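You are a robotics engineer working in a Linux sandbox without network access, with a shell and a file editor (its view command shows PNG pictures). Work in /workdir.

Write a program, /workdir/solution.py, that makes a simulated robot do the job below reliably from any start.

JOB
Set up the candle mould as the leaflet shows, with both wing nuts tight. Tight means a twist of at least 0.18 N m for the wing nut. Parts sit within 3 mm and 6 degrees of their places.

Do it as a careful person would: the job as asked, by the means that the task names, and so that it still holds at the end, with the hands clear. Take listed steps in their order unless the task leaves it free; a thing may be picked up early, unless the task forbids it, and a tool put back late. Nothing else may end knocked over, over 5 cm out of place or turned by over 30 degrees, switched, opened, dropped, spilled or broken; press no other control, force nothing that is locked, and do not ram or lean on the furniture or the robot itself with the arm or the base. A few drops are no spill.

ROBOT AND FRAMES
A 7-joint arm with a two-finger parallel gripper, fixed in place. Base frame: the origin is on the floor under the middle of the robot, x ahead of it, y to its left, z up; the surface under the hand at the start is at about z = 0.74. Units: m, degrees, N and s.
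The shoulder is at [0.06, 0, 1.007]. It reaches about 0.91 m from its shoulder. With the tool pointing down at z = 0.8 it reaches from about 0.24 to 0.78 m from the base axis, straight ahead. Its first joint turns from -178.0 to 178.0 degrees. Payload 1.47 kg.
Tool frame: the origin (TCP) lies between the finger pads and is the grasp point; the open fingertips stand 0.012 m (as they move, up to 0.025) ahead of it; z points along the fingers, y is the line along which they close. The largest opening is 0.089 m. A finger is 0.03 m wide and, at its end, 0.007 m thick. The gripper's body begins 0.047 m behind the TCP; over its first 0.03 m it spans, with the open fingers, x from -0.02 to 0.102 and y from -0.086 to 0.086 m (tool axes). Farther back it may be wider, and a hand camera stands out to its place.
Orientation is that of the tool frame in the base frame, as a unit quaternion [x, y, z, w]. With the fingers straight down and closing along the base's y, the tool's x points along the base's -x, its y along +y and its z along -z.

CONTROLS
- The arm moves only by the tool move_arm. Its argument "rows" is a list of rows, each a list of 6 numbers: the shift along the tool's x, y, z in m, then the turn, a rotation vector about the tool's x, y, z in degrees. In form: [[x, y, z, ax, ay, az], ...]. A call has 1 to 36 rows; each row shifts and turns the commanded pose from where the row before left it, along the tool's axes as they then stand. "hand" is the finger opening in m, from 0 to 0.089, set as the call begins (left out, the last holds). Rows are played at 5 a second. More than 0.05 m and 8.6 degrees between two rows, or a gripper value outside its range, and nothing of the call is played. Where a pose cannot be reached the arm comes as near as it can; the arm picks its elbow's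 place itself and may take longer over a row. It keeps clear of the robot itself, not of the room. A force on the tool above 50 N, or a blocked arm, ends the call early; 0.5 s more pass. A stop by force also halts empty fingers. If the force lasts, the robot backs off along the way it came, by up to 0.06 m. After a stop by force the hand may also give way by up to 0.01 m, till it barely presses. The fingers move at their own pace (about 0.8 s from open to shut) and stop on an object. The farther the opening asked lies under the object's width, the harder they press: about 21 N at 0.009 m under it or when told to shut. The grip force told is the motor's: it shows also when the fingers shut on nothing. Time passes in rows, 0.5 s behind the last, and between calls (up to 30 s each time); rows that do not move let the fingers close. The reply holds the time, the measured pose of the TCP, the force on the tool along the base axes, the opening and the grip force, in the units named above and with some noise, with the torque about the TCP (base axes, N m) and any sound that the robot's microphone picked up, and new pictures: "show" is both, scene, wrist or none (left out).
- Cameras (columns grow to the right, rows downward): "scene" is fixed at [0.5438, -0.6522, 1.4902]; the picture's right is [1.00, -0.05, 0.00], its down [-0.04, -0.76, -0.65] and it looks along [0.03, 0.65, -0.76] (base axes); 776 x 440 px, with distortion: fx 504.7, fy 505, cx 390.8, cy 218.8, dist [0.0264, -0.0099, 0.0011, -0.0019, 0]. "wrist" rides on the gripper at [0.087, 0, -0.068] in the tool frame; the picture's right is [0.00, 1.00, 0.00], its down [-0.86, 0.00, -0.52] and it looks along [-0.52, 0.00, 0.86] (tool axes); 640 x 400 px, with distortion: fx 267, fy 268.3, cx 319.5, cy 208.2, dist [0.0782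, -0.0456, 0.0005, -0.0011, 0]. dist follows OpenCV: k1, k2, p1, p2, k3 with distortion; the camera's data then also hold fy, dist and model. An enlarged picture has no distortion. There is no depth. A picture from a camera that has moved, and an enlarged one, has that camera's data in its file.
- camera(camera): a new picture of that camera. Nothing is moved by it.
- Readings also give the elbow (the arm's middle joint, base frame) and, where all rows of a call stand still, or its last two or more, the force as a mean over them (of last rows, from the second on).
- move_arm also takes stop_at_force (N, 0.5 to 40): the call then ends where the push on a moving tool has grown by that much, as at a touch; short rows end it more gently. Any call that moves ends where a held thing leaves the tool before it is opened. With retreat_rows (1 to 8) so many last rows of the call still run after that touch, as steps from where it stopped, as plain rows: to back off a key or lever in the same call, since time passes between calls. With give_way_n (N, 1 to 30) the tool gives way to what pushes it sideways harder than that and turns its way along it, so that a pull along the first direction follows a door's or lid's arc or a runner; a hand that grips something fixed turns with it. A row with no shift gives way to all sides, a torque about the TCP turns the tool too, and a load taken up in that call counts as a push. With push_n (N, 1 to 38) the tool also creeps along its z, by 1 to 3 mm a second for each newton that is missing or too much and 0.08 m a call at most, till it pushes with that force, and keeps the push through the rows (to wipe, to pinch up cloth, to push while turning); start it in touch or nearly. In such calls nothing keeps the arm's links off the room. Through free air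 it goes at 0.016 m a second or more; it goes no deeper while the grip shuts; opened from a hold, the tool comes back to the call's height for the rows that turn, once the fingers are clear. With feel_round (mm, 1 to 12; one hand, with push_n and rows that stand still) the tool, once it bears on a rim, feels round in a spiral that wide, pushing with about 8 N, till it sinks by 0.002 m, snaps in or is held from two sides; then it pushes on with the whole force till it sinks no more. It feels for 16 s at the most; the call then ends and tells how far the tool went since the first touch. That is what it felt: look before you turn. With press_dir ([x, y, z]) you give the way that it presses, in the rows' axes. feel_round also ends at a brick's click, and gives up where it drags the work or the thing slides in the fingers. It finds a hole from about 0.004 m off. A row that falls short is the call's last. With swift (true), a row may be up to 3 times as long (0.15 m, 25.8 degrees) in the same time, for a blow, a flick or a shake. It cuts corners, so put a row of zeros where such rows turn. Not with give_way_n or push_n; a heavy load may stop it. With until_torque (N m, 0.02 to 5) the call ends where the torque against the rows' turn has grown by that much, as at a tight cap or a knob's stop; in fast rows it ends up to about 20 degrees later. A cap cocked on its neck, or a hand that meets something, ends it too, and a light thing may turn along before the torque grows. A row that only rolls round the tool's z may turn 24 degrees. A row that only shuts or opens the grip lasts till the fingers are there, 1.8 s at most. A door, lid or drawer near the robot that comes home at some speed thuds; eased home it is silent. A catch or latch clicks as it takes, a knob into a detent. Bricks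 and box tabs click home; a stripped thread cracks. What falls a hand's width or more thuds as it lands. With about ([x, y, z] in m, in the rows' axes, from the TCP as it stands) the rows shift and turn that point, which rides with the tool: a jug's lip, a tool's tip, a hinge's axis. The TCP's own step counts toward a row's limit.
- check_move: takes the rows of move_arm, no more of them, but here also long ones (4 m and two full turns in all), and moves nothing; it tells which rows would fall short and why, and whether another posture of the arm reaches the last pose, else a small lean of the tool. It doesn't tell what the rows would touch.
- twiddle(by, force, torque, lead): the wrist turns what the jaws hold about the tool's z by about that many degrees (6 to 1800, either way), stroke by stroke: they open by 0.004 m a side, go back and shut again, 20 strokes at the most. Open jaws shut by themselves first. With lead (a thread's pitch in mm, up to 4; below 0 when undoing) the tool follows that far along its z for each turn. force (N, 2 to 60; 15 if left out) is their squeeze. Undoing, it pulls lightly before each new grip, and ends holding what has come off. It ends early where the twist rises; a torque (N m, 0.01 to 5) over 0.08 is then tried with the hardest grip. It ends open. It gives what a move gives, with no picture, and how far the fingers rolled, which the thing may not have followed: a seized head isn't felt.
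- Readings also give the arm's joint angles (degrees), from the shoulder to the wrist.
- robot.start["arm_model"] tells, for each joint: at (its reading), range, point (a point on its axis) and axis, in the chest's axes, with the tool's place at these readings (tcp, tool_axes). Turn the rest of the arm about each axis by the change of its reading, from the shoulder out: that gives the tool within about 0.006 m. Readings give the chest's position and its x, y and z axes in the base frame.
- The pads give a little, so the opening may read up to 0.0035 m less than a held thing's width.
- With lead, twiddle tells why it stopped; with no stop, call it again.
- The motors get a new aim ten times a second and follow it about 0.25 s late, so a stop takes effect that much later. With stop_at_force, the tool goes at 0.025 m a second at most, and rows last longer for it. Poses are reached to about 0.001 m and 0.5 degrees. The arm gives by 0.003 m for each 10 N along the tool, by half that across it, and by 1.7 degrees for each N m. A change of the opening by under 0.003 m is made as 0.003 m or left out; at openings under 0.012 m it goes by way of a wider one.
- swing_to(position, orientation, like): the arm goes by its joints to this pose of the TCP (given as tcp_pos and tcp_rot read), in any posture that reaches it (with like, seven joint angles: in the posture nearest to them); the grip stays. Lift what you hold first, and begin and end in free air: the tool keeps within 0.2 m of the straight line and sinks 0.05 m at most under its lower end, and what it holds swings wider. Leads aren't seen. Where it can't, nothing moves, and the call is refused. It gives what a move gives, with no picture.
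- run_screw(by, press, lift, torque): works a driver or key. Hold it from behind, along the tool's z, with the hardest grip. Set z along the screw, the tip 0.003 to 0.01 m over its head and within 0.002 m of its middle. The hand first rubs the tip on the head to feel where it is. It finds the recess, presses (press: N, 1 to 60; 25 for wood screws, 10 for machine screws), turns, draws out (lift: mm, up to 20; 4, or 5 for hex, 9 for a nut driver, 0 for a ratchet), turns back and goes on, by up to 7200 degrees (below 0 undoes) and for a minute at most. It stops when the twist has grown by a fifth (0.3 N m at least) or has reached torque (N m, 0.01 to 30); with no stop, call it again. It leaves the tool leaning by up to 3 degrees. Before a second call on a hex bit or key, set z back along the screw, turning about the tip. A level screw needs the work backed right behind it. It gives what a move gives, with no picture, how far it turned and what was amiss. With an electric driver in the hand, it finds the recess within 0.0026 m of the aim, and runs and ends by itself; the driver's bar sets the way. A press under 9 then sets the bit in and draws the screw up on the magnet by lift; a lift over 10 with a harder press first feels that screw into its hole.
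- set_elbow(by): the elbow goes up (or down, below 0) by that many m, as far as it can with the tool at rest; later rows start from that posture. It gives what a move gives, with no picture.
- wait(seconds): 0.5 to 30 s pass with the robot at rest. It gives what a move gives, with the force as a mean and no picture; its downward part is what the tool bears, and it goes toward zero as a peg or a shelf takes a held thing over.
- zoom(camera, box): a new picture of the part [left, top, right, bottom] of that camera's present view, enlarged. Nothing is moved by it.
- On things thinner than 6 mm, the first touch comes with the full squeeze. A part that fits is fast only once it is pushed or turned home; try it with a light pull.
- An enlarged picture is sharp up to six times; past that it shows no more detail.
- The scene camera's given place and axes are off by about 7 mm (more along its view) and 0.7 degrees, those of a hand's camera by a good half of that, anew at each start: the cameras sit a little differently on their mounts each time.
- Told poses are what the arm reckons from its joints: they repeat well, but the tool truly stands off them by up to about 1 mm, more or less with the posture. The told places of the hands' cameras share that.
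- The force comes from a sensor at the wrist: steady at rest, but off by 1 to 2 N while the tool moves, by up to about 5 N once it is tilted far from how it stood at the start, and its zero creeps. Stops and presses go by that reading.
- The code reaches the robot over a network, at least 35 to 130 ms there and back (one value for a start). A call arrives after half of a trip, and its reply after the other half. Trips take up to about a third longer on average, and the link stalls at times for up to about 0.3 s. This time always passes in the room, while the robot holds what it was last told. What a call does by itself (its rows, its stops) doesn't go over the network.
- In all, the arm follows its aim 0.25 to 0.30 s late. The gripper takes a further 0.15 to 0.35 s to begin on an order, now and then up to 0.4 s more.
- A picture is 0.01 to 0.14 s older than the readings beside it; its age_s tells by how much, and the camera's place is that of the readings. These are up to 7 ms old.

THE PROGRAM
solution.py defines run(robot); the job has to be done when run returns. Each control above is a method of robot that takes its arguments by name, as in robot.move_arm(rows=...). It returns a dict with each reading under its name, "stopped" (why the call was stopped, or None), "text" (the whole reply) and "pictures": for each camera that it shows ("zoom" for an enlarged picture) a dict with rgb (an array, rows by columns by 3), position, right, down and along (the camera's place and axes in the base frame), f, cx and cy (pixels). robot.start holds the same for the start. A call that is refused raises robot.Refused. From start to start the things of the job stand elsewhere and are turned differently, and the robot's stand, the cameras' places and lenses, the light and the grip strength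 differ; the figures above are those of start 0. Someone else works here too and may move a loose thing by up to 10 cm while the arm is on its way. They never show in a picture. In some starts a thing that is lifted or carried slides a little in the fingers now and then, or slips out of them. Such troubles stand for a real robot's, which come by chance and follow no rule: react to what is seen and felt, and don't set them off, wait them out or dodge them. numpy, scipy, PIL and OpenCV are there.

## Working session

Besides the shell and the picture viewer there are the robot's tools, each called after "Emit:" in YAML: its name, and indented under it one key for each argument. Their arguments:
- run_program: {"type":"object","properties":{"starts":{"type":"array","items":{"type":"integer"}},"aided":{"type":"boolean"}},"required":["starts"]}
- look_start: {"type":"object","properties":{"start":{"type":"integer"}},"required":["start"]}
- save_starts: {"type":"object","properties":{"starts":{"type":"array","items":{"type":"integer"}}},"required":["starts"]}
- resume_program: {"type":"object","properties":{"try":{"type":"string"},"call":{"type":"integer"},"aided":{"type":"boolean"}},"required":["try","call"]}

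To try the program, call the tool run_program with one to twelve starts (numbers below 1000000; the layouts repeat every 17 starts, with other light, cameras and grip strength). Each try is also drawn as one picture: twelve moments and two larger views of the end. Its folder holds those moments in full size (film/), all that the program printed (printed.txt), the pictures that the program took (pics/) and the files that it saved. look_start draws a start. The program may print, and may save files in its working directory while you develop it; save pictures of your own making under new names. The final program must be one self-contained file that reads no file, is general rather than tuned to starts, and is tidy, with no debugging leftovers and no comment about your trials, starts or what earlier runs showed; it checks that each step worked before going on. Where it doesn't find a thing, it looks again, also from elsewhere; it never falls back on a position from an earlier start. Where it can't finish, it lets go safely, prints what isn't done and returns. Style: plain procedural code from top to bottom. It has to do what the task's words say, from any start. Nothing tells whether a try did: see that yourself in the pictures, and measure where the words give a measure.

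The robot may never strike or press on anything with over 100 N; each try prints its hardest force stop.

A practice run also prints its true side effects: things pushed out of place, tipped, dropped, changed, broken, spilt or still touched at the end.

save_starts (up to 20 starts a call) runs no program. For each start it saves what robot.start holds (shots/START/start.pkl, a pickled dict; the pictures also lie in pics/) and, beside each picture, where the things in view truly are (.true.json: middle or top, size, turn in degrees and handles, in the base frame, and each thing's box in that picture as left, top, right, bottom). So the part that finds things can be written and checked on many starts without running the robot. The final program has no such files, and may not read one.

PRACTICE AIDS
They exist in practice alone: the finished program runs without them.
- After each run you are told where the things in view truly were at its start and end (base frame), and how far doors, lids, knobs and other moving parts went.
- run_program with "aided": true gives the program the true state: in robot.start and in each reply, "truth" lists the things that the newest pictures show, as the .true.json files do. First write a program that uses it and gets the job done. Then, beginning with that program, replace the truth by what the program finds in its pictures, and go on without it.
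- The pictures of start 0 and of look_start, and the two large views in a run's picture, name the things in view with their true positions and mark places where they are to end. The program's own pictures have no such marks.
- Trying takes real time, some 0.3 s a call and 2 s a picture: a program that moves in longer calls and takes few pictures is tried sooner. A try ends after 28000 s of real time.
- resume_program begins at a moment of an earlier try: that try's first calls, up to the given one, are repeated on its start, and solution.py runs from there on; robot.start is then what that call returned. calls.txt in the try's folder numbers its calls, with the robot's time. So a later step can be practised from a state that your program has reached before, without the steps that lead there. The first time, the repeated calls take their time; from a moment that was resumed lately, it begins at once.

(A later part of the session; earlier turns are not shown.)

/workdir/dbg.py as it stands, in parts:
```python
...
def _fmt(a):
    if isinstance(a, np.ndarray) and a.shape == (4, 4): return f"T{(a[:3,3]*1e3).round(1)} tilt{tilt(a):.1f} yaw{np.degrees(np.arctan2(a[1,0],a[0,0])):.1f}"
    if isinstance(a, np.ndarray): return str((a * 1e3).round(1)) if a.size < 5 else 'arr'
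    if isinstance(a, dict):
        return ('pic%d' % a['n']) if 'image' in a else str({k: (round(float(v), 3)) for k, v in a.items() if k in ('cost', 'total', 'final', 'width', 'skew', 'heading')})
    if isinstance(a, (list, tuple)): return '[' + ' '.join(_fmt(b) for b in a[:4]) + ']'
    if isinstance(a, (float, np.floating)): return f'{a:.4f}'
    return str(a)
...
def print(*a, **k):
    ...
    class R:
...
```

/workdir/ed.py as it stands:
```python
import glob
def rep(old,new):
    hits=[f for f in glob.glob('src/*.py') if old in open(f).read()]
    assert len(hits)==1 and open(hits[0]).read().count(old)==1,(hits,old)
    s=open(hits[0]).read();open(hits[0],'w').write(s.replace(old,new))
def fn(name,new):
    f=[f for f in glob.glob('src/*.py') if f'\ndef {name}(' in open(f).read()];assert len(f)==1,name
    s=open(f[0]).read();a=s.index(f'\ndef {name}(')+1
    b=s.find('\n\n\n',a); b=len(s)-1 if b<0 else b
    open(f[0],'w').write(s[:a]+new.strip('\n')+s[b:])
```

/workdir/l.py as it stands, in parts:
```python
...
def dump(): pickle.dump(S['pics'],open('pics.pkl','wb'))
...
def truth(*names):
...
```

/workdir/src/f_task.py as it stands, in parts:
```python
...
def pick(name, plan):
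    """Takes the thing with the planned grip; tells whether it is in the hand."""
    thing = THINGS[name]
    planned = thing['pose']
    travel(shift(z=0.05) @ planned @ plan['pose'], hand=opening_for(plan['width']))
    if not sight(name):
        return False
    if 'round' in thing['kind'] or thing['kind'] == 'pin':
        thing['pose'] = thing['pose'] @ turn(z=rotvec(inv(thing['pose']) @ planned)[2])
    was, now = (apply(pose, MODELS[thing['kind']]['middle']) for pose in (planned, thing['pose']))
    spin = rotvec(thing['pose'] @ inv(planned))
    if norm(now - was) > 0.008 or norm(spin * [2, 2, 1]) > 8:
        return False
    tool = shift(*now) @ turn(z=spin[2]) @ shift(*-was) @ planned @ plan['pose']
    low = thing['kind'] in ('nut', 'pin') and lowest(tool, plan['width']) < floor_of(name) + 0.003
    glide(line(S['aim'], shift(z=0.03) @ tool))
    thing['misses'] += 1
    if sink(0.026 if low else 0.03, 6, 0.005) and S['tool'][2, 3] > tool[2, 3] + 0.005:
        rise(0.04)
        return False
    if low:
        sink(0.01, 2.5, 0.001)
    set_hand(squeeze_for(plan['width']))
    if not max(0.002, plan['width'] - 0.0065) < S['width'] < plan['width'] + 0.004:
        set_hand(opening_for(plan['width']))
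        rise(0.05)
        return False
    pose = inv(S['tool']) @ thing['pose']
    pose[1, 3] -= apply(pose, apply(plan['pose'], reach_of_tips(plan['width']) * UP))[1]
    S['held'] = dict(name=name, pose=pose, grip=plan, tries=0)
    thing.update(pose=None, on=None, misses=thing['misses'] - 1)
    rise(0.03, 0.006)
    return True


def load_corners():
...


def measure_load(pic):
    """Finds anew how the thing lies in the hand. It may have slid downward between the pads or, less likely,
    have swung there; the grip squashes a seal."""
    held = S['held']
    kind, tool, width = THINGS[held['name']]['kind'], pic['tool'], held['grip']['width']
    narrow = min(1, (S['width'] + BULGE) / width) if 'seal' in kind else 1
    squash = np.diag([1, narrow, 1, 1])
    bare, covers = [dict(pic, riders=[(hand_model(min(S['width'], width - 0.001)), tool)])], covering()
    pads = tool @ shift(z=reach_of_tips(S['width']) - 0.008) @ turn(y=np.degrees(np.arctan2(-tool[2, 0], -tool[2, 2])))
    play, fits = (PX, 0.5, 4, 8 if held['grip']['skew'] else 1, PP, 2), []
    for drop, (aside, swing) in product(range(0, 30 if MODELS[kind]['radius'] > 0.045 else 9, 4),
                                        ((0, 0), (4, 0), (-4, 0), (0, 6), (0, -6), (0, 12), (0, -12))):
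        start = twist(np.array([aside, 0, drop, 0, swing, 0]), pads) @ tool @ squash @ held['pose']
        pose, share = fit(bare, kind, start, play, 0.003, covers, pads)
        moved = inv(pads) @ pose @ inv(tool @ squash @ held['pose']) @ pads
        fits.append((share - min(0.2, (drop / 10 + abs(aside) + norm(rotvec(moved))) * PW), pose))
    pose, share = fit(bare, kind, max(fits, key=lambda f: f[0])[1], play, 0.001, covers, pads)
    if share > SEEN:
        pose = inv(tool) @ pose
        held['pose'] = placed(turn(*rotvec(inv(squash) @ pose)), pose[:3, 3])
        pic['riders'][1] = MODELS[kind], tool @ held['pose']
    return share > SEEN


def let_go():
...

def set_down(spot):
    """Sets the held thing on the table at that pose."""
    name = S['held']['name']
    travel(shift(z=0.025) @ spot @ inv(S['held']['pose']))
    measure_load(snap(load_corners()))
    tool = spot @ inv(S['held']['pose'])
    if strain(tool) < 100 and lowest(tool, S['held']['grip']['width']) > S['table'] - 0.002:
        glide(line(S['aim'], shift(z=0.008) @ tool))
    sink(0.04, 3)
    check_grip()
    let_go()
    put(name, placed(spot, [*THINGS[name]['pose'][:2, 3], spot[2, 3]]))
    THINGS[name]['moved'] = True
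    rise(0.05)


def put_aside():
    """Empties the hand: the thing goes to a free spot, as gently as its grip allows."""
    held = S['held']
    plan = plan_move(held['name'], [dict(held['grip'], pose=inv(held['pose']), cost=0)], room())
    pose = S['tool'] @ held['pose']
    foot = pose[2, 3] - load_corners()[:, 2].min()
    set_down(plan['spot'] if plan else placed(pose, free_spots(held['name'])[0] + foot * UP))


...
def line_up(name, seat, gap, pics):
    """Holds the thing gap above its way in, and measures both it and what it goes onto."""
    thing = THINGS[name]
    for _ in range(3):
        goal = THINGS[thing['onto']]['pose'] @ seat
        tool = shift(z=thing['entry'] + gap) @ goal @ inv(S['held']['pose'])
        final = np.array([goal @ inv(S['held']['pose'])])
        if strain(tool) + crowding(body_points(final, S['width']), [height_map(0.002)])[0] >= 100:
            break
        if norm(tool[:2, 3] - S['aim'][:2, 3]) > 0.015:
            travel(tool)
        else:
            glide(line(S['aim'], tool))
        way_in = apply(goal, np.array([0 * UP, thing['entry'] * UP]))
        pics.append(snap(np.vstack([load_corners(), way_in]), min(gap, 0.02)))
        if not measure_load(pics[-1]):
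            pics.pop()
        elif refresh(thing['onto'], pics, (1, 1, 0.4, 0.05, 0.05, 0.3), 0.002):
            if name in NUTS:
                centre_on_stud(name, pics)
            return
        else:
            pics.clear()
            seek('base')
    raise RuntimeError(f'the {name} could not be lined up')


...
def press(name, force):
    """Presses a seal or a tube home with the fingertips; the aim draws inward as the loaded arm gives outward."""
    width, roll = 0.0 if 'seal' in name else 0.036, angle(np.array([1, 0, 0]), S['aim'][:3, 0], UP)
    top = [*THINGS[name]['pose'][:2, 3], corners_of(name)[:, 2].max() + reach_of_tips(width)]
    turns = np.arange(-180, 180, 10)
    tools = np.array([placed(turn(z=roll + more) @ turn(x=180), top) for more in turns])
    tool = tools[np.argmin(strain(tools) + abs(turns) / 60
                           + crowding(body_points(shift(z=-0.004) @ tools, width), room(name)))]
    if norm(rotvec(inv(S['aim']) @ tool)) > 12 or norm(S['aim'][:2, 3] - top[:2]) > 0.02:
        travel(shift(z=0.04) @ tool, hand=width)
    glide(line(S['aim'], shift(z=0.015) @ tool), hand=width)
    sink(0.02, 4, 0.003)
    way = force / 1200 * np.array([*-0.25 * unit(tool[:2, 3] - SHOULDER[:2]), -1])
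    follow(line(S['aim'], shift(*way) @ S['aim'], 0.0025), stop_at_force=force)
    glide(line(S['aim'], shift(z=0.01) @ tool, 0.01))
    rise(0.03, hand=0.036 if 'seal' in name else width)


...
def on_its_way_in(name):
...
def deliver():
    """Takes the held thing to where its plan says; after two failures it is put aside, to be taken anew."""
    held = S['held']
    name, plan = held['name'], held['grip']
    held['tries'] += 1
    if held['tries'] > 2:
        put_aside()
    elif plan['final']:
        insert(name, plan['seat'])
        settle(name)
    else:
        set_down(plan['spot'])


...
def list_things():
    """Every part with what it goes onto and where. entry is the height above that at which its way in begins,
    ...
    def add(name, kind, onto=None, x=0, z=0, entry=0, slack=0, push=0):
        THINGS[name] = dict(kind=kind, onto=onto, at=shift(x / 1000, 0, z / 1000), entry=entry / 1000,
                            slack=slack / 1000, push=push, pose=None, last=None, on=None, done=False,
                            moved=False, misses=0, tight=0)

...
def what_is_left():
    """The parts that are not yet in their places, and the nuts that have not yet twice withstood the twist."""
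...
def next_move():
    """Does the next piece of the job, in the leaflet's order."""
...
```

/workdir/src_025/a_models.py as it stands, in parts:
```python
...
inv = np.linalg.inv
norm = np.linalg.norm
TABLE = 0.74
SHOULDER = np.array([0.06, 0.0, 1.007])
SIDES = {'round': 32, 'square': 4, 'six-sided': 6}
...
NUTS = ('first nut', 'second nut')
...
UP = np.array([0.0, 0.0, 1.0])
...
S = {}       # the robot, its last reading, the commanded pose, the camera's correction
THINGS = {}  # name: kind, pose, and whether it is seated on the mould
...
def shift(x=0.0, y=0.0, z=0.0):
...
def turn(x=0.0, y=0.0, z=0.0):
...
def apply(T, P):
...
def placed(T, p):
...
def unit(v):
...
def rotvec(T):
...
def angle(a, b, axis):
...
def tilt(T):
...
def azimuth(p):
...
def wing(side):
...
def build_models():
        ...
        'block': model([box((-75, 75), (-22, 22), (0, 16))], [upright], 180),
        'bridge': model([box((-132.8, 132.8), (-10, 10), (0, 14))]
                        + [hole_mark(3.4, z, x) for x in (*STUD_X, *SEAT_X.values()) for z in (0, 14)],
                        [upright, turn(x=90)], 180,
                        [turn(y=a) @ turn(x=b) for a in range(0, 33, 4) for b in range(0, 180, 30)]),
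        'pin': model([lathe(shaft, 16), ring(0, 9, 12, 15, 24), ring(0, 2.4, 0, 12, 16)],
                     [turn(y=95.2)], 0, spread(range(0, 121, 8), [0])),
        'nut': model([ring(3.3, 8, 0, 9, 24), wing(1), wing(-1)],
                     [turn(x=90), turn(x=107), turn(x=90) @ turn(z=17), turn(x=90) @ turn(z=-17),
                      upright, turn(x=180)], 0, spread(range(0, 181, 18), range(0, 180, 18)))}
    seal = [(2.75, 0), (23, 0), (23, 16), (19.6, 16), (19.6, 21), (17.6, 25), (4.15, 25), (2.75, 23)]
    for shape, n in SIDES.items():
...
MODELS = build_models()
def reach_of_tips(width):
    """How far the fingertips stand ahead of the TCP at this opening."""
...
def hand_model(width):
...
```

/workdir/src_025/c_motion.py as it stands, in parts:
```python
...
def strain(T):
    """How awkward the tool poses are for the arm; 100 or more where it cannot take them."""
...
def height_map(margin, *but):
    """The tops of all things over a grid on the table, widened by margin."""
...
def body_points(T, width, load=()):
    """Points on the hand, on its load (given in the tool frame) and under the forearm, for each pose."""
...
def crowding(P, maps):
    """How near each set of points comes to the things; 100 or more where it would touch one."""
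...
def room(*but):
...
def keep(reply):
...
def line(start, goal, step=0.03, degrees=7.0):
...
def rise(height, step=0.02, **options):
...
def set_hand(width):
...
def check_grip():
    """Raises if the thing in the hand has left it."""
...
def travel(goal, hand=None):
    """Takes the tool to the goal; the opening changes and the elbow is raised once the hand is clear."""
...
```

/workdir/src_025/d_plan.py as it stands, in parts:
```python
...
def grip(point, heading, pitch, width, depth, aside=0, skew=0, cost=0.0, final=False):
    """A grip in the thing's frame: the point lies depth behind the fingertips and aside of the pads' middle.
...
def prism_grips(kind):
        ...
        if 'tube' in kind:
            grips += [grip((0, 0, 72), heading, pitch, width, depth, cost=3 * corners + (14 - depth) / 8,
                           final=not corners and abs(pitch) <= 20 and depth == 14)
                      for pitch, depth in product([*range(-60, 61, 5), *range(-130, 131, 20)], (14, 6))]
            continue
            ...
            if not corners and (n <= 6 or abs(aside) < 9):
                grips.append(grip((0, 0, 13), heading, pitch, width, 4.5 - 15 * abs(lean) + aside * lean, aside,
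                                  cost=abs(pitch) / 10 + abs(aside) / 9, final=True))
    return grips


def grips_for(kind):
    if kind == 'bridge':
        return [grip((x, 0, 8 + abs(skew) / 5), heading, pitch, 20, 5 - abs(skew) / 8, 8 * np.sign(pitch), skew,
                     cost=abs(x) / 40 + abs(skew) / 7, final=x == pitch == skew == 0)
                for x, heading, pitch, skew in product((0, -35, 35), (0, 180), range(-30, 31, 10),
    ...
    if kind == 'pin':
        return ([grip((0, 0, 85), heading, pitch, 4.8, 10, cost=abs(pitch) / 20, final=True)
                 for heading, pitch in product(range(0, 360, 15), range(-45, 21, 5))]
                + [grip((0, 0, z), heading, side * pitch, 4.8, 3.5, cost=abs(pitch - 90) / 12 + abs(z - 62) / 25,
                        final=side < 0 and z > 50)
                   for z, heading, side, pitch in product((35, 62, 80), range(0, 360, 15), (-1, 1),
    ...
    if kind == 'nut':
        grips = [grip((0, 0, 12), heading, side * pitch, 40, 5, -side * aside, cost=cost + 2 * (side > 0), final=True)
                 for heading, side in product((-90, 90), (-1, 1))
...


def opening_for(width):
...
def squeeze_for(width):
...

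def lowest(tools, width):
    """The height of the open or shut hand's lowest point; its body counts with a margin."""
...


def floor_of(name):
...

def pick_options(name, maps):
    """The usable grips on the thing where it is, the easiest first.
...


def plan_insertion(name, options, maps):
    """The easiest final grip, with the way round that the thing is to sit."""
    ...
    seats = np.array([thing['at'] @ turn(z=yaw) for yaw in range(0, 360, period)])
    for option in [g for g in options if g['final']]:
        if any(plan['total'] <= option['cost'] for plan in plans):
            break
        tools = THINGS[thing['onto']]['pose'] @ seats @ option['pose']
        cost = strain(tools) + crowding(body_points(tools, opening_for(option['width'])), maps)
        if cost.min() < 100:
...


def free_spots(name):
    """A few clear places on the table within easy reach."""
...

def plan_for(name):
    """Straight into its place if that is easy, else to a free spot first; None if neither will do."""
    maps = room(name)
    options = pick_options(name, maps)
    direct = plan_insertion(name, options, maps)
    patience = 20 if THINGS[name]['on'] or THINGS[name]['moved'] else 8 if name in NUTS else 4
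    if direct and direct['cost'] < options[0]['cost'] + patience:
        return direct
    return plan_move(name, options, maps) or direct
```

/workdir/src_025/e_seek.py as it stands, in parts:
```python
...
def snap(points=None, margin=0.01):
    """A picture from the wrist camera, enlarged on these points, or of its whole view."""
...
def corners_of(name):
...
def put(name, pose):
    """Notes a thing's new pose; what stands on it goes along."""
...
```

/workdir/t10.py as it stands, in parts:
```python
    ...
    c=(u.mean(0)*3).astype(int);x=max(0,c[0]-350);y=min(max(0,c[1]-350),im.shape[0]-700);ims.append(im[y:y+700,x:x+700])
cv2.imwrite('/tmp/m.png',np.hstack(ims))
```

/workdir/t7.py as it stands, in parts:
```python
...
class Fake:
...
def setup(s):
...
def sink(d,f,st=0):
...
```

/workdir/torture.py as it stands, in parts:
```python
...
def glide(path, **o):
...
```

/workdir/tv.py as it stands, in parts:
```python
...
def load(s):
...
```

```bash
cd /workdir && python - <<'E'
from ed import *
rep('''    narrow = min(1, (S['width'] + BULGE) / width) if 'seal' in kind else 1
    squash = np.diag([1, narrow, 1, 1])
''','''    squash = np.diag([1, min(1, S['width'] / width) if 'seal' in kind else 1, 1, 1])
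''')
rep("(PX, 0.5, 4, 8 if held['grip']['skew'] else 1, PP, 2)","(0.7, 0.5, 4, 8 if held['grip']['skew'] else 1, 1.5, 2)")
rep("norm(rotvec(moved))) * PW)","norm(rotvec(moved))) * 0.015)")
E
cat t7.py; python -c "import mujoco" ; python -c "import pybullet"
```

```text
# dry run of planning and routes on a fake robot
exec(open('tv.py').read())
from PIL import Image, ImageDraw
class Fake:
    Refused=ZeroDivisionError
    def __init__(s): s.T=HOME.copy();s.w=0.08;s.rows=0;s.trace=[]
    def rep(s): return dict(tcp_pos=s.T[:3,3].tolist(),tcp_rot=Rotation.from_matrix(s.T[:3,:3]).as_quat(),gripper_width=s.w,stopped=None,elbow=posture(s.T)['elbow'],torque=[0,0,0],**{'joint angles':[0]*7})
    def move_arm(s,rows,hand=None,**k):
        assert 1<=len(rows)<=36
        if hand is not None: s.w=hand if not(s.grab and hand<s.grab) else s.grab
        for r in rows:
            assert norm(r[:3])<=0.05 and (norm(r[3:])<=8.6 or norm(r[:5])<1e-3),r
            s.T=s.T@shift(*r[:3])@turn(*r[3:]);s.rows+=1
            s.trace.append((s.T,S['held'] and S['held']['name']))
        return s.rep()
def setup(s):
    TH=pickle.load(open(f'data/{s}.things','rb'));T=pickle.load(open(f'data/{s}.pkl','rb'))[-1]
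    list_things();S.update(table=TABLE,held=None)
    for k,t in TH.items():
        if k in THINGS: t['pose'][2,3]=TABLE;put(k,t['pose'])
    for i,sh in enumerate(SIDES): put(f'{sh} pin',THINGS['block']['pose']@shift(0.05*(i-1),0,0.004));THINGS[f'{sh} pin']['on']='block'
    for k,t in zip(NUTS,[t for t in T if 'nut' in t['name']]): put(k,shift(*t['centre'][:2],TABLE)@turn(z=t['yaw'])@MODELS['nut']['rests'][0])
sight=lambda n:True;snap=lambda *a:None;measure_load=lambda p:True;refresh=lambda *a:True;centre_on_stud=lambda *a:None
def sink(d,f,st=0):
    if f==6: follow(line(S['aim'],shift(z=-d)@S['aim']))
    elif S['held']: follow(line(S['aim'],shift(z=-d+(0.003 if f==4 else 0.032))@S['aim']))
    return False
_pick=pick
def pick(n,p):
    R.grab=p['width'];R.w=max(R.w,0)
    if p['total']>5.5 or not p['final']: out.append(f"{n[:2]}{n[-2:]} {p['cost']:.1f}/{p['total']:.1f}"+('' if p['final'] else ' MOVE'))
    return _pick(n,p)
if __name__=='__main__':
  ims=[]
  for s in map(int,sys.argv[1:]):
    setup(s);t0=time.time();out=[];R=Fake();R.grab=0;S['robot']=R;keep(R.rep());S['aim']=S['tool']
    im=Image.fromarray(np.uint8(255-np.clip((height_map(0)-0.735)*1500+60,0,255)*(height_map(0)>0))).convert('RGB').resize((1000,720),0);d=ImageDraw.Draw(im)
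    for _ in range(30):
        if not what_is_left()[0]: break
        try: next_move()
        except (RuntimeError,LookupError) as e: out.append(str(e));break
    st=[strain(T) for T,_ in R.trace];bad={n for (T,n),x in zip(R.trace,st) if x>=100 and posture(T)['stretch']<0.644}
    for (a,n),(b,m) in zip(R.trace,R.trace[1:]):
        if n and m: d.line([(T[1,3]*500+500,T[0,3]*500) for T in (a,b)],fill=(255,0,0) if a[2,3]>0.86 else (0,0,255) if a[2,3]>0.81 else (0,160,0))
    ims.append(np.array(im)[130:500,150:850])
    print(s%17,round(time.time()-t0),R.rows,'strained:',bad,' | '.join(out),flush=True)
  while len(ims)%3: ims.append(ims[0]*0)
  Image.fromarray(np.vstack([np.hstack(ims[i:i+3]) for i in range(0,len(ims),3)])).save(f'routes{sys.argv[1]}.png')Traceback (most recent call last):
  File "<string>", line 1, in <module>
    import pybullet
ModuleNotFoundError: No module named 'pybullet'
```

```bash
cd /workdir && python -c "import mujoco; print(mujoco.__version__)"; python - <<'E'
from ed import *
rep('''            grips += [grip((0, 0, 72), heading, pitch, width, depth, cost=3 * corners + (14 - depth) / 8,
                           final=not corners and abs(pitch) <= 20 and depth == 14)
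                      for pitch, depth in product([*range(-60, 61, 5), *range(-130, 131, 20)], (14, 6))]''',
'''            grips += [grip((0, 0, 72), heading, pitch, width, depth, cost=3 * corners + (22 - depth) / 8,
                           final=not corners and abs(pitch) <= 20 and depth > 6)
                      for pitch, depth in product([*range(-60, 61, 5), *range(-130, 131, 20)], (22, 14, 6))]''')
rep("4.5 - 15 * abs(lean) + aside * lean, aside,","10.3 - 15 * abs(lean) + aside * lean, aside,")
rep("grip((0, 0, 85), heading, pitch, 4.8, 10, cost=abs(pitch) / 20, final=True)","grip((0, 0, 82), heading, pitch, 4.8, 16, cost=abs(pitch) / 20, final=True)")
rep("        tools = THINGS[thing['onto']]['pose'] @ seats @ option['pose']\n","        tools = thing['short'] @ THINGS[thing['onto']]['pose'] @ seats @ option['pose']\n")
rep("final = np.array([goal @ inv(S['held']['pose'])])","final = np.array([thing['short'] @ goal @ inv(S['held']['pose'])])")
rep("slack=slack / 1000, push=push, pose=None,","slack=slack / 1000, push=push, short=shift(z=0.004 * ('seal' in name)), pose=None,")
E
export OMP_NUM_THREADS=1 OPENBLAS_NUM_THREADS=1
python t7.py 102 103 104 105 106 107 108 109 > /tmp/a.txt & python t7.py 110 111 112 113 114 115 116 117 118 > /tmp/b.txt; wait; cat /tmp/a.txt /tmp/b.txt | cut -c1-250
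```

```text
3.10.0
0 17 923 strained: set() robe 1.8/3.2 MOVE | brge 2.0/2.1 MOVE
1 14 907 strained: set() brge 1.0/1.0 MOVE | seut 4.3/4.5 MOVE
2 16 1049 strained: set() sibe 0.9/1.6 MOVE | robe 3.7/5.9 MOVE | seut 4.4/5.2 MOVE
3 14 950 strained: set() roal 2.9/4.2 MOVE | brge 6.5/6.9 MOVE
4 17 866 strained: set() sial 2.2/3.3 MOVE
5 12 896 strained: set() brge 2.3/2.6 MOVE | seut 5.7/7.1
6 12 805 strained: set() sial 6.1/7.1 MOVE
7 14 928 strained: set() roal 3.3/4.5 MOVE | robe 2.3/4.1 MOVE
8 15 886 strained: {'first nut'} brge 1.5/1.7 MOVE | seut 4.0/6.0 MOVE
9 15 967 strained: set() robe 1.8/3.7 MOVE | seut 4.4/4.8 MOVE
10 15 921 strained: {None} sibe 8.4/11.1 MOVE | seut 1.4/1.6 MOVE
11 15 841 strained: set() sibe 1.9/3.3 MOVE | seut 4.0/5.8
12 14 840 strained: set() brge 3.1/3.1 MOVE
13 14 830 strained: set() sqal 1.0/5.6 | sqbe 2.6/5.0 MOVE
14 17 812 strained: {'second nut'} brge 1.2/5.9
15 14 784 strained: set() 
16 16 887 strained: set() robe 1.0/2.0 MOVE | fiut 6.3/7.1 MOVE
```

```bash
cd /workdir && cat > drops.py <<'E'
# makes plausible landing poses: parts dropped from the planned routes, in a model built from my own shapes
import sys,copy
A=sys.argv[1:];sys.argv=['x']
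__name__='x';exec(open('t7.py').read())
import mujoco
def convex(kind):
    m=MODELS[kind];P=m['pieces']
    if kind=='base':
        out=[P[0],P[4],P[5]]
        for V,n in zip(P[1:4],(32,4,6)):
            V=V.reshape(4,n,3);st=2 if n>6 else 1
            out+=[V[:,[j,(j+st)%n]].reshape(-1,3) for j in range(0,n,st)]
        return out
    if 'seal' in kind:
        n=SIDES[kind.split()[0]];V=P[0].reshape(-1,n,3);return [V[1:3].reshape(-1,3),V[3:6].reshape(-1,3)]
    if 'tube' in kind:
        n=SIDES[kind.split()[0]];V=P[0].reshape(4,n,3);st=2 if n>6 else 1
        return [V[:,[j,(j+st)%n]].reshape(-1,3) for j in range(0,n,st)]
    return P[:1] if kind=='bridge' else P
def drop(things,name,pose,vel):
    assets='';body='';k=0
    def q(T): x,y,z,w=Rotation.from_matrix(T[:3,:3]).as_quat();return f'{w} {x} {y} {z}'
    for n,t in things.items():
        T=pose if n==name else t['pose']
        if T is None or norm(T[:2,3]-pose[:2,3])>0.45: continue
        g=''
        for V in convex(t['kind']):
            assets+=f'<mesh name="m{k}" vertex="{" ".join(map(str,V.ravel()))}"/>';g+=f'<geom type="mesh" mesh="m{k}" density="2000"/>';k+=1
        body+=f'<body name="{n}" pos="{" ".join(map(str,T[:3,3]))}" quat="{q(T)}">{"<freejoint/>" if n==name else ""}{g}</body>'
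    m=mujoco.MjModel.from_xml_string(f'<mujoco><option timestep="0.001" cone="elliptic"/><default><geom friction="0.6 0.002 0.0002" condim="6" solref="0.004 0.6"/></default><asset>{assets}</asset><worldbody><geom type="plane" size="2 2 1" pos="0 0 0.74"/>{body}</worldbody></mujoco>')
    d=mujoco.MjData(m);d.qvel[:3]=vel;d.qvel[3:]=rng.normal(size=3)*2
    mujoco.mj_step(m,d,1500)
    w,x,y,z=d.qpos[3:7];T=shift(*d.qpos[:3]);T[:3,:3]=Rotation.from_quat([x,y,z,w]).as_matrix();return T
rng=np.random.default_rng(int(A[0]));OUT=[]
for s in map(int,A):
    setup(s);out=[];R=Fake();R.grab=0;S['robot']=R;keep(R.rep());S['aim']=S['tool'];C=[]
    _ma=R.move_arm
    def ma(rows,**k):
        n0=len(R.trace);T0=R.T;r=_ma(rows,**k)
        if S['held'] and 'stop_at_force' not in k:
            th={n:dict(t) for n,t in THINGS.items()}
            for T,_ in R.trace[n0:]:
                C.append((th,S['held']['name'],T@S['held']['pose'],5*(T[:3,3]-T0[:3,3])));T0=T
        return r
    R.move_arm=ma
    for _ in range(30):
        if not what_is_left()[0]: break
        next_move()
    for key,cnt in (('seal',14),('nut',18),('bridge',5),('tube',5),('pin',5)):
        c=[x for x in C if key in x[1]]
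        for i in rng.choice(len(c),cnt,replace=False):
            th,name,pose,v=c[i];OUT.append(dict(layout=s,things=th,name=name,start=pose,pose=drop(th,name,pose,v)))
    print(s,len(OUT),flush=True)
pickle.dump(OUT,open(f'data/drops{A[0]}.pkl','wb'))
E
export OMP_NUM_THREADS=1 OPENBLAS_NUM_THREADS=1
python drops.py 102 103 104 105 106 107 108 109 > /tmp/a.txt 2>&1 & python drops.py 110 111 112 113 114 115 116 117 118 > /tmp/b.txt 2>&1; wait; tail -n 3 /tmp/a.txt /tmp/b.txt
```

```text
==> /tmp/a.txt <==
107 282
108 329
109 376

==> /tmp/b.txt <==
WARNING: Nan, Inf or huge value in QACC at DOF 3. The simulation is unstable. Time = 1.1980.

118 423
```

```bash
cd /workdir && cat > cover.py <<'E'
exec(open('tv.py').read())
from collections import Counter
D=pickle.load(open('data/drops102.pkl','rb'))+pickle.load(open('data/drops110.pkl','rb'))
def stage(i):
    d=D[i];list_things()
    for k,t in d['things'].items(): THINGS[k].update({a:b for a,b in t.items() if a in ('pose','last','on','done')})
    S.update(table=TABLE,held=None,mount_error=np.eye(4));THINGS[d['name']].update(pose=d['pose'],last=d['pose'],on=None,moved=False);return d['name']
def how(i):
    d=D[i];n=stage(i);m=MODELS[THINGS[n]['kind']];c=apply(d['pose'],m['middle']);b=apply(inv(THINGS['base']['pose']),c)
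    return f"{i} L{d['layout']%17} {n} c{(c*1e3).round()} base{(b*1e3).round()} tilt{tilt(d['pose']):.0f} low{(corners_of(n)[:,2].min()-TABLE)*1e3:.0f}"
if __name__=='__main__':
    part,key=int(sys.argv[1]),sys.argv[2].split(',');C=Counter();t0=time.time()
    idx=[int(a) for a in sys.argv[3:]] or [i for i,d in enumerate(D) if d['name'].split()[-1] in key]
    for i in idx[part::2]:
        n=stage(i);k=n.split()[-1]
        if on_its_way_in(n): C[k,'in']+=1;continue
        p=plan_for(n)
        r='none' if not p else 'final' if p['final'] else 'spare' if p.get('spare') else 'move';C[k,r]+=1
        if r=='none': print(how(i),flush=True)
    print(sorted(C.items()),round(time.time()-t0))
E
export OMP_NUM_THREADS=1 OPENBLAS_NUM_THREADS=1
python cover.py 0 seal,nut > /tmp/a.txt 2>&1 & python cover.py 1 seal,nut > /tmp/b.txt 2>&1; wait; cat /tmp/a.txt /tmp/b.txt | sort -k3,4 | cut -c1-300
```

```text
[(('nut', 'final'), 80), (('nut', 'move'), 39), (('nut', 'none'), 34), (('seal', 'final'), 86), (('seal', 'in'), 21), (('seal', 'move'), 10), (('seal', 'none'), 2)] 72
[(('nut', 'final'), 97), (('nut', 'move'), 25), (('nut', 'none'), 31), (('seal', 'final'), 79), (('seal', 'in'), 25), (('seal', 'move'), 15)] 71
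117 L2 first nut c[685. 133. 747.] base[-82.  80.   7.] tilt118 low-0
120 L2 first nut c[605. 222. 748.] base[-171.    0.    8.] tilt90 low-0
161 L3 first nut c[699.  97. 748.] base[-146.   94.    8.] tilt90 low-0
171 L3 first nut c[549.  56. 750.] base[-106.  -56.   10.] tilt0 low-0
206 L4 first nut c[653. 184. 748.] base[-135.   48.    8.] tilt90 low-0
214 L4 first nut c[667. 122. 748.] base[-74.  62.   8.] tilt90 low-0
215 L4 first nut c[667. 122. 747.] base[-74.  62.   7.] tilt118 low-0
250 L5 first nut c[514. -80. 747.] base[ 31. -92.   7.] tilt118 low-0
257 L5 first nut c[483.  57. 750.] base[-106. -123.   10.] tilt0 low-0
26 L0 first nut c[572. 115. 747.] base[-115.  -83.    7.] tilt118 low-0
262 L5 first nut c[444.  32. 750.] base[ -81. -162.   10.] tilt180 low-0
263 L5 first nut c[510. -62. 750.] base[ 13. -95.  10.] tilt0 low-0
30 L0 first nut c[570. 138. 748.] base[-138.  -85.    8.] tilt90 low-0
306 L6 first nut c[685. 163. 750.] base[38. 80. 10.] tilt0 low-0
311 L6 first nut c[679. 287. 747.] base[-87.  74.   7.] tilt118 low-0
343 L7 first nut c[670. -54. 748.] base[-145.   65.    8.] tilt90 low-0
437 L9 first nut c[573. 114. 765.] base[-114.  -32.   25.] tilt0 low15
438 L9 first nut c[544. -80. 748.] base[ 80. -62.   8.] tilt90 low-0
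445 L9 first nut c[659. 123. 756.] base[-123.   54.   16.] tilt56 low-0
489 L10 first nut c[563. 152. 757.] base[-103.  -41.   17.] tilt150 low-0
501 L10 first nut c[546. 144. 752.] base[-94. -58.  12.] tilt25 low-0
542 L11 first nut c[534. 127. 750.] base[-127.  -71.   10.] tilt0 low-0
546 L11 first nut c[525. 136. 747.] base[-136.  -80.    7.] tilt118 low-0
584 L12 first nut c[533. 259. 747.] base[-59. -71.   7.] tilt118 low-0
586 L12 first nut c[526. 242. 750.] base[-42. -79.  10.] tilt180 low-0
592 L12 first nut c[535. 282. 747.] base[-81. -69.   6.] tilt118 low-0
628 L13 first nut c[507. 129. 747.] base[-29. -98.   7.] tilt118 low-0
673 L14 first nut c[643.  54. 757.] base[-105.   39.   17.] tilt150 low-0
683 L14 first nut c[480.  90. 752.] base[-141. -125.   11.] tilt72 low-0
728 L15 first nut c[547. 121. 751.] base[-71. -58.  11.] tilt74 low-0
729 L15 first nut c[646. 205. 748.] base[-155.   41.    8.] tilt90 low-0
736 L15 first nut c[544. 166. 750.] base[-116.  -61.   10.] tilt0 low-0
775 L16 first nut c[578. 201. 747.] base[-152.  -27.    7.] tilt118 low-0
779 L16 first nut c[ 549. -114.  747.] base[163. -56.   6.] tilt118 low-0
238 L5 round seal c[717.  19. 752.] base[-67. 112.  12.] tilt180 low-0
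110 L2 second nut c[ 554. -118.  747.] base[169. -52.   7.] tilt118 low-0
111 L2 second nut c[555. -90. 748.] base[141. -51.   8.] tilt90 low-0
122 L2 second nut c[ 551. -119.  747.] base[169. -55.   7.] tilt118 low-0
123 L2 second nut c[596. -98. 750.] base[148.  -9.  10.] tilt0 low-0
169 L3 second nut c[ 566. -228.  747.] base[179. -39.   7.] tilt118 low-0
202 L4 second nut c[ 612. -111.  747.] base[159.   8.   7.] tilt118 low-0
213 L4 second nut c[ 631. -128.  747.] base[176.  27.   7.] tilt118 low-0
23 L0 second nut c[ 688. -163.  747.] base[164.  33.   7.] tilt118 low-0
249 L5 second nut c[ 600. -215.  748.] base[166.  -6.   8.] tilt90 low-0
252 L5 second nut c[ 585. -208.  747.] base[159. -21.   7.] tilt118 low-0
260 L5 second nut c[ 601. -203.  747.] base[154.  -5.   7.] tilt116 low-0
264 L5 second nut c[ 569. -209.  748.] base[160. -37.   8.] tilt90 low-0
31 L0 second nut c[ 638. -156.  748.] base[156. -17.   8.] tilt90 low-0
360 L7 second nut c[ 611. -292.  867.] base[ 93.   6. 127.] tilt150 low109
407 L8 second nut c[592.  35. 747.] base[165. -13.   7.] tilt118 low-0
448 L9 second nut c[ 575. -176.  747.] base[176. -30.   7.] tilt118 low-0
493 L10 second nut c[ 600. -104.  748.] base[154.  -4.   8.] tilt90 low-0
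539 L11 second nut c[ 571. -152.  748.] base[153. -34.   8.] tilt90 low-0
581 L12 second nut c[595.  32. 747.] base[168.  -9.   7.] tilt118 low-0
590 L12 second nut c[568.  12. 747.] base[189. -36.   7.] tilt118 low-0
591 L12 second nut c[621.  42. 747.] base[159.  16.   7.] tilt118 low-0
626 L13 second nut c[616. -80. 747.] base[180.  11.   7.] tilt118 low-0
631 L13 second nut c[678. -51. 747.] base[151.  73.   7.] tilt118 low-0
640 L13 second nut c[508. -69. 747.] base[169. -98.   7.] tilt118 low-0
676 L14 second nut c[ 604. -203.  747.] base[152.  -0.   7.] tilt118 low-0
680 L14 second nut c[ 602. -202.  749.] base[151.  -2.   9.] tilt81 low-0
723 L15 second nut c[556. -95. 747.] base[145. -49.   7.] tilt118 low-0
727 L15 second nut c[605. -93. 750.] base[143.  -0.  10.] tilt0 low-0
73 L1 second nut c[667. -69. 748.] base[69. 62.  8.] tilt90 low-0
74 L1 second nut c[ 637. -479.  747.] base[479.  32.   7.] tilt118 low-0
75 L1 second nut c[ 634. -480.  747.] base[480.  29.   7.] tilt118 low-0
528 L11 square seal c[701. -36. 752.] base[37. 96. 12.] tilt180 low-0
```

```bash
cd /workdir && grep -n "opening_for\|squeeze_for" src/*.py torture.py t7.py | cut -c1-170
```

```text
src/c_motion.py:142:    if S['held'] and S['width'] < squeeze_for(S['held']['grip']['width']) + 0.0012:
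src/d_plan.py:58:def opening_for(width):
src/d_plan.py:62:def squeeze_for(width):
src/d_plan.py:68:    corners = np.vstack([hand_model(w)['corners'] for w in (width, opening_for(width))])
src/d_plan.py:97:            cost[best] += crowding(body_points(tools[best], opening_for(width)), maps)
src/d_plan.py:111:        cost = strain(tools) + crowding(body_points(tools, opening_for(option['width'])), maps)
src/d_plan.py:146:                    + crowding(body_points(tools, opening_for(option['width']), load), maps)
src/f_task.py:25:    travel(shift(z=0.05) @ planned @ plan['pose'], hand=opening_for(plan['width']))
src/f_task.py:43:    set_hand(squeeze_for(plan['width']))
src/f_task.py:45:        set_hand(opening_for(plan['width']))
src/f_task.py:86:    set_hand(opening_for(held['grip']['width']))
torture.py:15:            follow([S['aim']] * 2, hand=squeeze_for(h['grip']['width'])); check_grip()
```

```bash
cd /workdir && python - <<'E'
from ed import *
fn('grip','''def grip(point, heading, pitch, width, depth, aside=0, skew=0, cost=0.0, use='move'):
    """A grip in the thing's frame: the point lies depth behind the fingertips and aside of the pads' middle.
    With a final grip the thing can be put into its place; the others serve to move or turn it first."""
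    pose = (shift(*np.array(point) / 1000) @ turn(z=heading) @ turn(y=pitch) @ turn(x=180 + skew)
            @ shift(-aside / 1000, 0, depth / 1000 - reach_of_tips(width / 1000)))
    margin = 7 if use == 'spare' else 10.5 if width == 40 else 16
    return dict(pose=pose, width=width / 1000, open=min(88.5, width + margin) / 1000,
                shut=0.0 if use == 'spare' else max(0, width - 12) / 1000, skew=skew, cost=cost, use=use)''')
rep("final=not corners and abs(pitch) <= 20 and depth > 6)","use='final' if not corners and abs(pitch) <= 20 and depth > 6 else 'move')")
rep("cost=abs(pitch) / 10 + abs(aside) / 9, final=True))","cost=abs(pitch) / 10 + abs(aside) / 9, use='final'))")
rep("final=x == pitch == skew == 0)","use='final' if x == pitch == skew == 0 else 'move')")
rep("cost=abs(pitch) / 20, final=True)","cost=abs(pitch) / 20, use='final')")
rep("final=side < 0 and z > 50)","use='final' if side < 0 and z > 50 else 'move')")
rep("cost=cost + 2 * (side > 0), final=True)","cost=cost + 2 * (side > 0), use='final')")
s=open('src/d_plan.py').read()
a=s.index('def opening_for'); b=s.index('def lowest')
s=s[:a]+'''def spare_grips(name):
    """Level pinches from all sides, in the base frame, for a thing that lies awkwardly."""
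    P, grips = 1000 * apply(THINGS[name]['pose'], MODELS[THINGS[name]['kind']]['fine']), []
    middle = P.mean(0)
    x, y = np.linalg.svd(P[:, :2] - middle[:2], full_matrices=False)[2][0]
    for heading, along in product(np.degrees(np.arctan2(y, x)) + np.arange(0, 360, 15), range(-120, 121, 20)):
        Q = apply(turn(z=-heading), P - middle)
        if not Q[:, 0].min() + 2 < along < Q[:, 0].max() - 2:
            continue
        Q = Q[abs(Q[:, 0] - along) < 15]
        Q = Q[Q[:, 2] > Q[:, 2].max() - 32]
        left, right = (Q[side * Q[:, 1] > (side * Q[:, 1]).max() - 1].mean(0) for side in (-1, 1))
        askew, width = abs(right - left)[[0, 2]] @ [1, 2], 3 * np.ceil(np.ptp(Q[:, 1]) / 3)
        if width < 80 and askew < 26:
            grips += [grip(middle + apply(turn(z=heading), (left + right) / 2), heading, pitch, width, depth, aside,
                           cost=askew / 5 + abs(along) / 25 + 8 / depth + abs(aside) / 9, use='spare')
                      for pitch in range(-50, 51, 10) for depth, aside in ((12, 0), (7, 0), (4, 0), (4, 9), (4, -9))]
    return grips


'''+s[b:]
open('src/d_plan.py','w').write(s)
fn('lowest','''def lowest(tools, grip):
    """The height of the open or shut hand's lowest point; its body counts with a margin."""
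    corners = np.vstack([hand_model(grip[state])['corners'] for state in ('width', 'open')])
    return (apply(tools, corners)[..., 2] - 0.1 * np.maximum(0, -corners[:, 2])).min(-1)''')
fn('pick_options','''def pick_options(name, maps, spare=False):
    """The usable grips on the thing where it is, the easiest first.
    A nut that has rolled onto one wing is taken with level fingers, which must reach down to that wing."""
    kind, pose, misses = (THINGS[name][key] for key in ('kind', 'pose', 'misses'))
    if 'grips' not in MODELS[kind]:
        MODELS[kind]['grips'] = grips_for(kind)
    rolled = np.degrees(np.arctan(pose[2, 0] / pose[2, 1])) if kind == 'nut' and abs(pose[2, 1]) > 0.8 else 0
    frame, family = shift(z=-abs(rolled) / 8000) @ pose @ turn(z=-0.96 * rolled), MODELS[kind]['grips']
    if spare:
        frame, family = np.eye(4), spare_grips(name)
    options = []
    for alike in {(g['width'], g['use']) for g in family}:
        grips = [g for g in family if (g['width'], g['use']) == alike]
        tools = frame @ np.array([g['pose'] for g in grips])
        lift = np.maximum(0, floor_of(name) + (0 if kind in ('nut', 'pin') else 0.0015) - lowest(tools, grips[0]))
        tools[:, 2, 3] += lift
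        lean = 180 - tilt(tools)
        cost = (np.array([g['cost'] for g in grips]) + strain(tools) + (lean / 35) ** 2
                + (800 + 250 * abs(rolled)) * lift + misses * np.random.default_rng(misses).random(len(grips))
                + 100 * ((lean > 62) | (lift > 0.003) | (abs(tools[:, 2, 1]) > 0.45)))
        order, usable = np.argsort(cost)[:(cost < 100).sum()], []
        while len(order) and len(usable) < 6:
            some, order = order[:150], order[150:]
            cost[some] += crowding(body_points(tools[some], grips[0]['open']), maps)
            usable += [dict(grips[i], pose=inv(pose) @ tools[i], cost=cost[i]) for i in some if cost[i] < 100]
        options += usable
    return sorted(options, key=lambda g: g['cost'])''')
rep("for option in [g for g in options if g['final']]:","for option in [g for g in options if g['use'] == 'final']:")
rep("crowding(body_points(tools, opening_for(option['width'])), maps)","crowding(body_points(tools, option['open']), maps)")
fn('plan_move','''def ways_to_lie(name, option):
    """Turns in which the thing may be set down with this grip, each with a cost. From a spare grip it is set down
    as it lay; only a bridge on its side is tipped till it falls flat."""
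    kind, tool = THINGS[name]['kind'], option['pose']
    if option['use'] == 'spare':
        pose = THINGS[name]['last']
        return [(pose @ turn(x=tip), 0) for tip in ((-50, 50) if kind == 'bridge' and abs(pose[2, 2]) < 0.6 else (0,))]
    lies = {'pin': {95.2: 0, -95.2: 0}, 'nut': {90: 0, -90: 0}, 'bridge': {0: 0}}.get(kind, {0: 0, 90: 8, -90: 8})
    level = turn(z=angle(tool[:3, 1] * [1, 1, 0], np.array([0, -1, 0]), UP))
    return [(turn(y=pitch) @ level, cost) for pitch, cost in lies.items()]


def plan_move(name, options, maps):
    """The easiest way to set the thing down at a free spot, so that it is easier to take from there."""
    m, spots, ways, plans = MODELS[THINGS[name]['kind']], free_spots(name), [], []
    for option in options:
        for rest, cost in ways_to_lie(name, option):
            rest = placed(rest, (0, 0, 0))
            rest = placed(rest, [*-apply(rest, m['middle'])[:2], -apply(rest, m['V'])[:, 2].min()])
            tool = rest @ option['pose']
            if option['use'] == 'spare':
                rest[2, 3] -= min(0, lowest(tool, option))
            if tilt(tool) > 118 and lowest(rest @ option['pose'], option) > -0.001:
                ways.append((option['cost'] + cost + ((180 - tilt(tool)) / 35) ** 2, option, rest))
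    for cost, option, rest in sorted(ways, key=lambda way: way[0])[:12]:
        poses = np.array([shift(*p) @ turn(z=azimuth(p) + yaw) @ rest for p in spots for yaw in range(0, 360, 30)])
        tools, load = poses @ option['pose'], [apply(inv(option['pose']), m['coarse'])]
        cost = (cost + strain(tools) + crowding(body_points(tools, option['open'], load), maps)
                + 2 * abs((poses[:, :2, 2] * unit(poses[:, :2, 3] - SHOULDER[:2])).sum(1))
                + np.repeat(np.arange(len(spots)), 12) * 0.1)
        if cost.min() < 100:
            plans.append(dict(option, spot=poses[np.argmin(cost)], total=cost.min()))
    return min(plans, key=lambda plan: plan['total'], default=None)''')
fn('plan_for','''def plan_for(name):
    """Straight into its place if that is easy, else to a free spot first; None if neither will do.
    A spare grip is for when the usual ones do not reach it or keep missing it."""
    maps, thing = room(name), THINGS[name]
    options = pick_options(name, maps)
    plan = plan_insertion(name, options, maps)
    patience = 20 if thing['on'] or thing['moved'] else 8 if name in NUTS else 4
    if not plan or plan['cost'] > options[0]['cost'] + patience:
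        plan = plan_move(name, options, maps) or plan
    if not plan or thing['misses'] % 4 == 3:
        plan = plan_move(name, pick_options(name, maps, spare=True), maps) or plan
    return plan''')
rep("S['width'] < squeeze_for(S['held']['grip']['width']) + 0.0012:","S['width'] < S['held']['grip']['shut'] + 0.0012:")
rep("    planned = thing['pose']\n    travel(shift(z=0.05) @ planned @ plan['pose'], hand=opening_for(plan['width']))","    planned = thing['pose']\n    thing['misses'] += 1\n    travel(shift(z=0.05) @ planned @ plan['pose'], hand=plan['open'])")
rep("    thing['misses'] += 1\n    if sink","    if sink")
rep("lowest(tool, plan['width']) < floor_of","lowest(tool, plan) < floor_of")
rep('''    set_hand(squeeze_for(plan['width']))
    if not max(0.002, plan['width'] - 0.0065) < S['width'] < plan['width'] + 0.004:
        set_hand(opening_for(plan['width']))''','''    set_hand(plan['shut'])
    if not plan['shut'] + 0.0025 < S['width'] < plan['width'] + 0.004:
        set_hand(plan['open'])''')
rep("misses=thing['misses'] - 1)","misses=0)")
rep("set_hand(opening_for(held['grip']['width']))","set_hand(held['grip']['open'])")
fn('set_down','''def set_down(spot):
    """Sets the held thing on the table at that pose. From a spare grip it may topple, so it has to be found anew."""
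    name, grip = S['held']['name'], S['held']['grip']
    travel(shift(z=0.025) @ spot @ inv(S['held']['pose']))
    if grip['use'] != 'spare':
        measure_load(snap(load_corners()))
    tool = spot @ inv(S['held']['pose'])
    if strain(tool) < 100 and lowest(tool, grip) > S['table'] - 0.002 and grip['use'] != 'spare':
        glide(line(S['aim'], shift(z=0.008) @ tool))
    sink(0.026 if grip['use'] == 'spare' else 0.04, 3)
    check_grip()
    let_go()
    put(name, placed(spot, [*THINGS[name]['pose'][:2, 3], spot[2, 3]]))
    THINGS[name]['moved'] = True
    if grip['use'] == 'spare':
        THINGS[name]['pose'] = None
    rise(0.05)''')
rep("    elif plan['final']:","    elif 'seat' in plan:")
rep("[turn(x=90), turn(x=107), turn","[turn(x=90), turn(x=118.5), turn")
s=open('torture.py').read().replace("squeeze_for(h['grip']['width'])","h['grip']['shut']");open('torture.py','w').write(s)
s=open('t7.py').read().replace("not p['final']","'seat' not in p").replace("if p['final']","if 'seat' in p");open('t7.py','w').write(s)
s=open('dbg.py').read().replace("k: (round(float(v), 3)) for k, v in a.items() if k in ('cost', 'total', 'final', 'width', 'skew', 'heading')})","k: (round(float(v), 3)) for k, v in a.items() if k in ('cost', 'total', 'width')}) + a.get('use', '') + ('>seat' if 'seat' in a else '')");open('dbg.py','w').write(s)
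s=open('cover.py').read().replace("'final' if p['final'] else 'spare' if p.get('spare')","'final' if 'seat' in p else 'spare' if p['use']=='spare'").replace("if r=='none': print(how(i),flush=True)","if r=='none' or len(sys.argv)>3: print(how(i),r,p and (round(p['cost'],1),p['width'],round(180-tilt(THINGS[n]['pose']@p['pose']))),flush=True)");open('cover.py','w').write(s)
E
grep -n "put_aside" -A7 src/f_task.py | head -12
export OMP_NUM_THREADS=1 OPENBLAS_NUM_THREADS=1
python cover.py 0 seal,nut,tube,pin,bridge > /tmp/a.txt 2>&1 & python cover.py 1 seal,nut,tube,pin,bridge > /tmp/b.txt 2>&1; wait; cat /tmp/a.txt /tmp/b.txt | sort -k3,4 | sed 's/none None//' | cut -c1-500
```

```text
108:def put_aside():
109-    """Empties the hand: the thing goes to a free spot, as gently as its grip allows."""
110-    held = S['held']
111-    plan = plan_move(held['name'], [dict(held['grip'], pose=inv(held['pose']), cost=0)], room())
112-    pose = S['tool'] @ held['pose']
113-    foot = pose[2, 3] - load_corners()[:, 2].min()
114-    set_down(plan['spot'] if plan else placed(pose, free_spots(held['name'])[0] + foot * UP))
115-
--
244:        put_aside()
245-    elif 'seat' in plan:
246-        insert(name, plan['seat'])
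[(('bridge', 'final'), 19), (('bridge', 'move'), 8), (('bridge', 'none'), 2), (('bridge', 'spare'), 13), (('nut', 'final'), 84), (('nut', 'move'), 35), (('nut', 'none'), 7), (('nut', 'spare'), 27), (('pin', 'final'), 18), (('pin', 'in'), 2), (('pin', 'move'), 18), (('pin', 'spare'), 4), (('seal', 'final'), 86), (('seal', 'in'), 21), (('seal', 'move'), 12), (('tube', 'final'), 24), (('tube', 'in'), 14), (('tube', 'move'), 5)] 117
[(('bridge', 'final'), 19), (('bridge', 'move'), 9), (('bridge', 'none'), 1), (('bridge', 'spare'), 14), (('nut', 'final'), 93), (('nut', 'move'), 29), (('nut', 'none'), 5), (('nut', 'spare'), 26), (('pin', 'final'), 23), (('pin', 'move'), 14), (('pin', 'spare'), 6), (('seal', 'final'), 79), (('seal', 'in'), 25), (('seal', 'move'), 13), (('seal', 'spare'), 2), (('tube', 'final'), 27), (('tube', 'in'), 10), (('tube', 'move'), 5)] 117
786 L16 bridge c[-928.   50. 1703.] base[   -0. -1535.   961.] tilt52 low951 
505 L10 bridge c[1411.  -24.  747.] base[ 74. 806.   8.] tilt180 low-0 
553 L11 bridge c[2608.    2. 1778.] base[   0. 2004. 1036.] tilt177 low1030 
171 L3 first nut c[549.  56. 750.] base[-106.  -56.   10.] tilt0 low-0 
206 L4 first nut c[653. 184. 748.] base[-135.   48.    8.] tilt90 low-0 
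437 L9 first nut c[573. 114. 765.] base[-114.  -32.   25.] tilt0 low15 
445 L9 first nut c[659. 123. 756.] base[-123.   54.   16.] tilt56 low-0 
501 L10 first nut c[546. 144. 752.] base[-94. -58.  12.] tilt25 low-0 
683 L14 first nut c[480.  90. 752.] base[-141. -125.   11.] tilt72 low-0 
728 L15 first nut c[547. 121. 751.] base[-71. -58.  11.] tilt74 low-0 
729 L15 first nut c[646. 205. 748.] base[-155.   41.    8.] tilt90 low-0 
736 L15 first nut c[544. 166. 750.] base[-116.  -61.   10.] tilt0 low-0 
775 L16 first nut c[578. 201. 747.] base[-152.  -27.    7.] tilt118 low-0 
676 L14 second nut c[ 604. -203.  747.] base[152.  -0.   7.] tilt118 low-0 
680 L14 second nut c[ 602. -202.  749.] base[151.  -2.   9.] tilt81 low-0 
```

```bash
cd /workdir && cat > cv.py <<'E'
import sys;A=sys.argv[1:];__name__='x';exec(open('cover.py').read())
ims=[]
for i in map(int,A):
    n=stage(i);c=apply(THINGS[n]['pose'],MODELS[THINGS[n]['kind']]['middle']);im=np.full((400,400,3),255,np.uint8)
    items=[(V[:,2].max(),k,V) for k,t in THINGS.items() if t['pose'] is not None for V in [apply(t['pose'],p) for p in MODELS[t['kind']]['pieces']]]
    for z,k,V in sorted(items,key=lambda a:a[0]):
        h=cv2.convexHull(np.int32(200-(V[:,1::-1]-c[1::-1])*1800));g=int(np.clip(230-(z-TABLE)*1100,40,255))
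        cv2.fillConvexPoly(im,h,(0,0,255) if k==n else (g,g,g));cv2.polylines(im,[h],True,(0,0,0))
    maps=[height_map(0,n)]+room(n)[1:];o=pick_options(n,maps,True)
    cv2.putText(im,f'{i} {len(o)}',(5,20),0,0.7,(255,0,0),2);ims.append(im)
while len(ims)%4: ims.append(ims[0]*0)
cv2.imwrite('/tmp/m.png',np.vstack([np.hstack(ims[i:i+4]) for i in range(0,len(ims),4)]))
E
python cv.py 171 206 437 445 501 683 728 729 736 775 676 680
```

```text
(no output)
```

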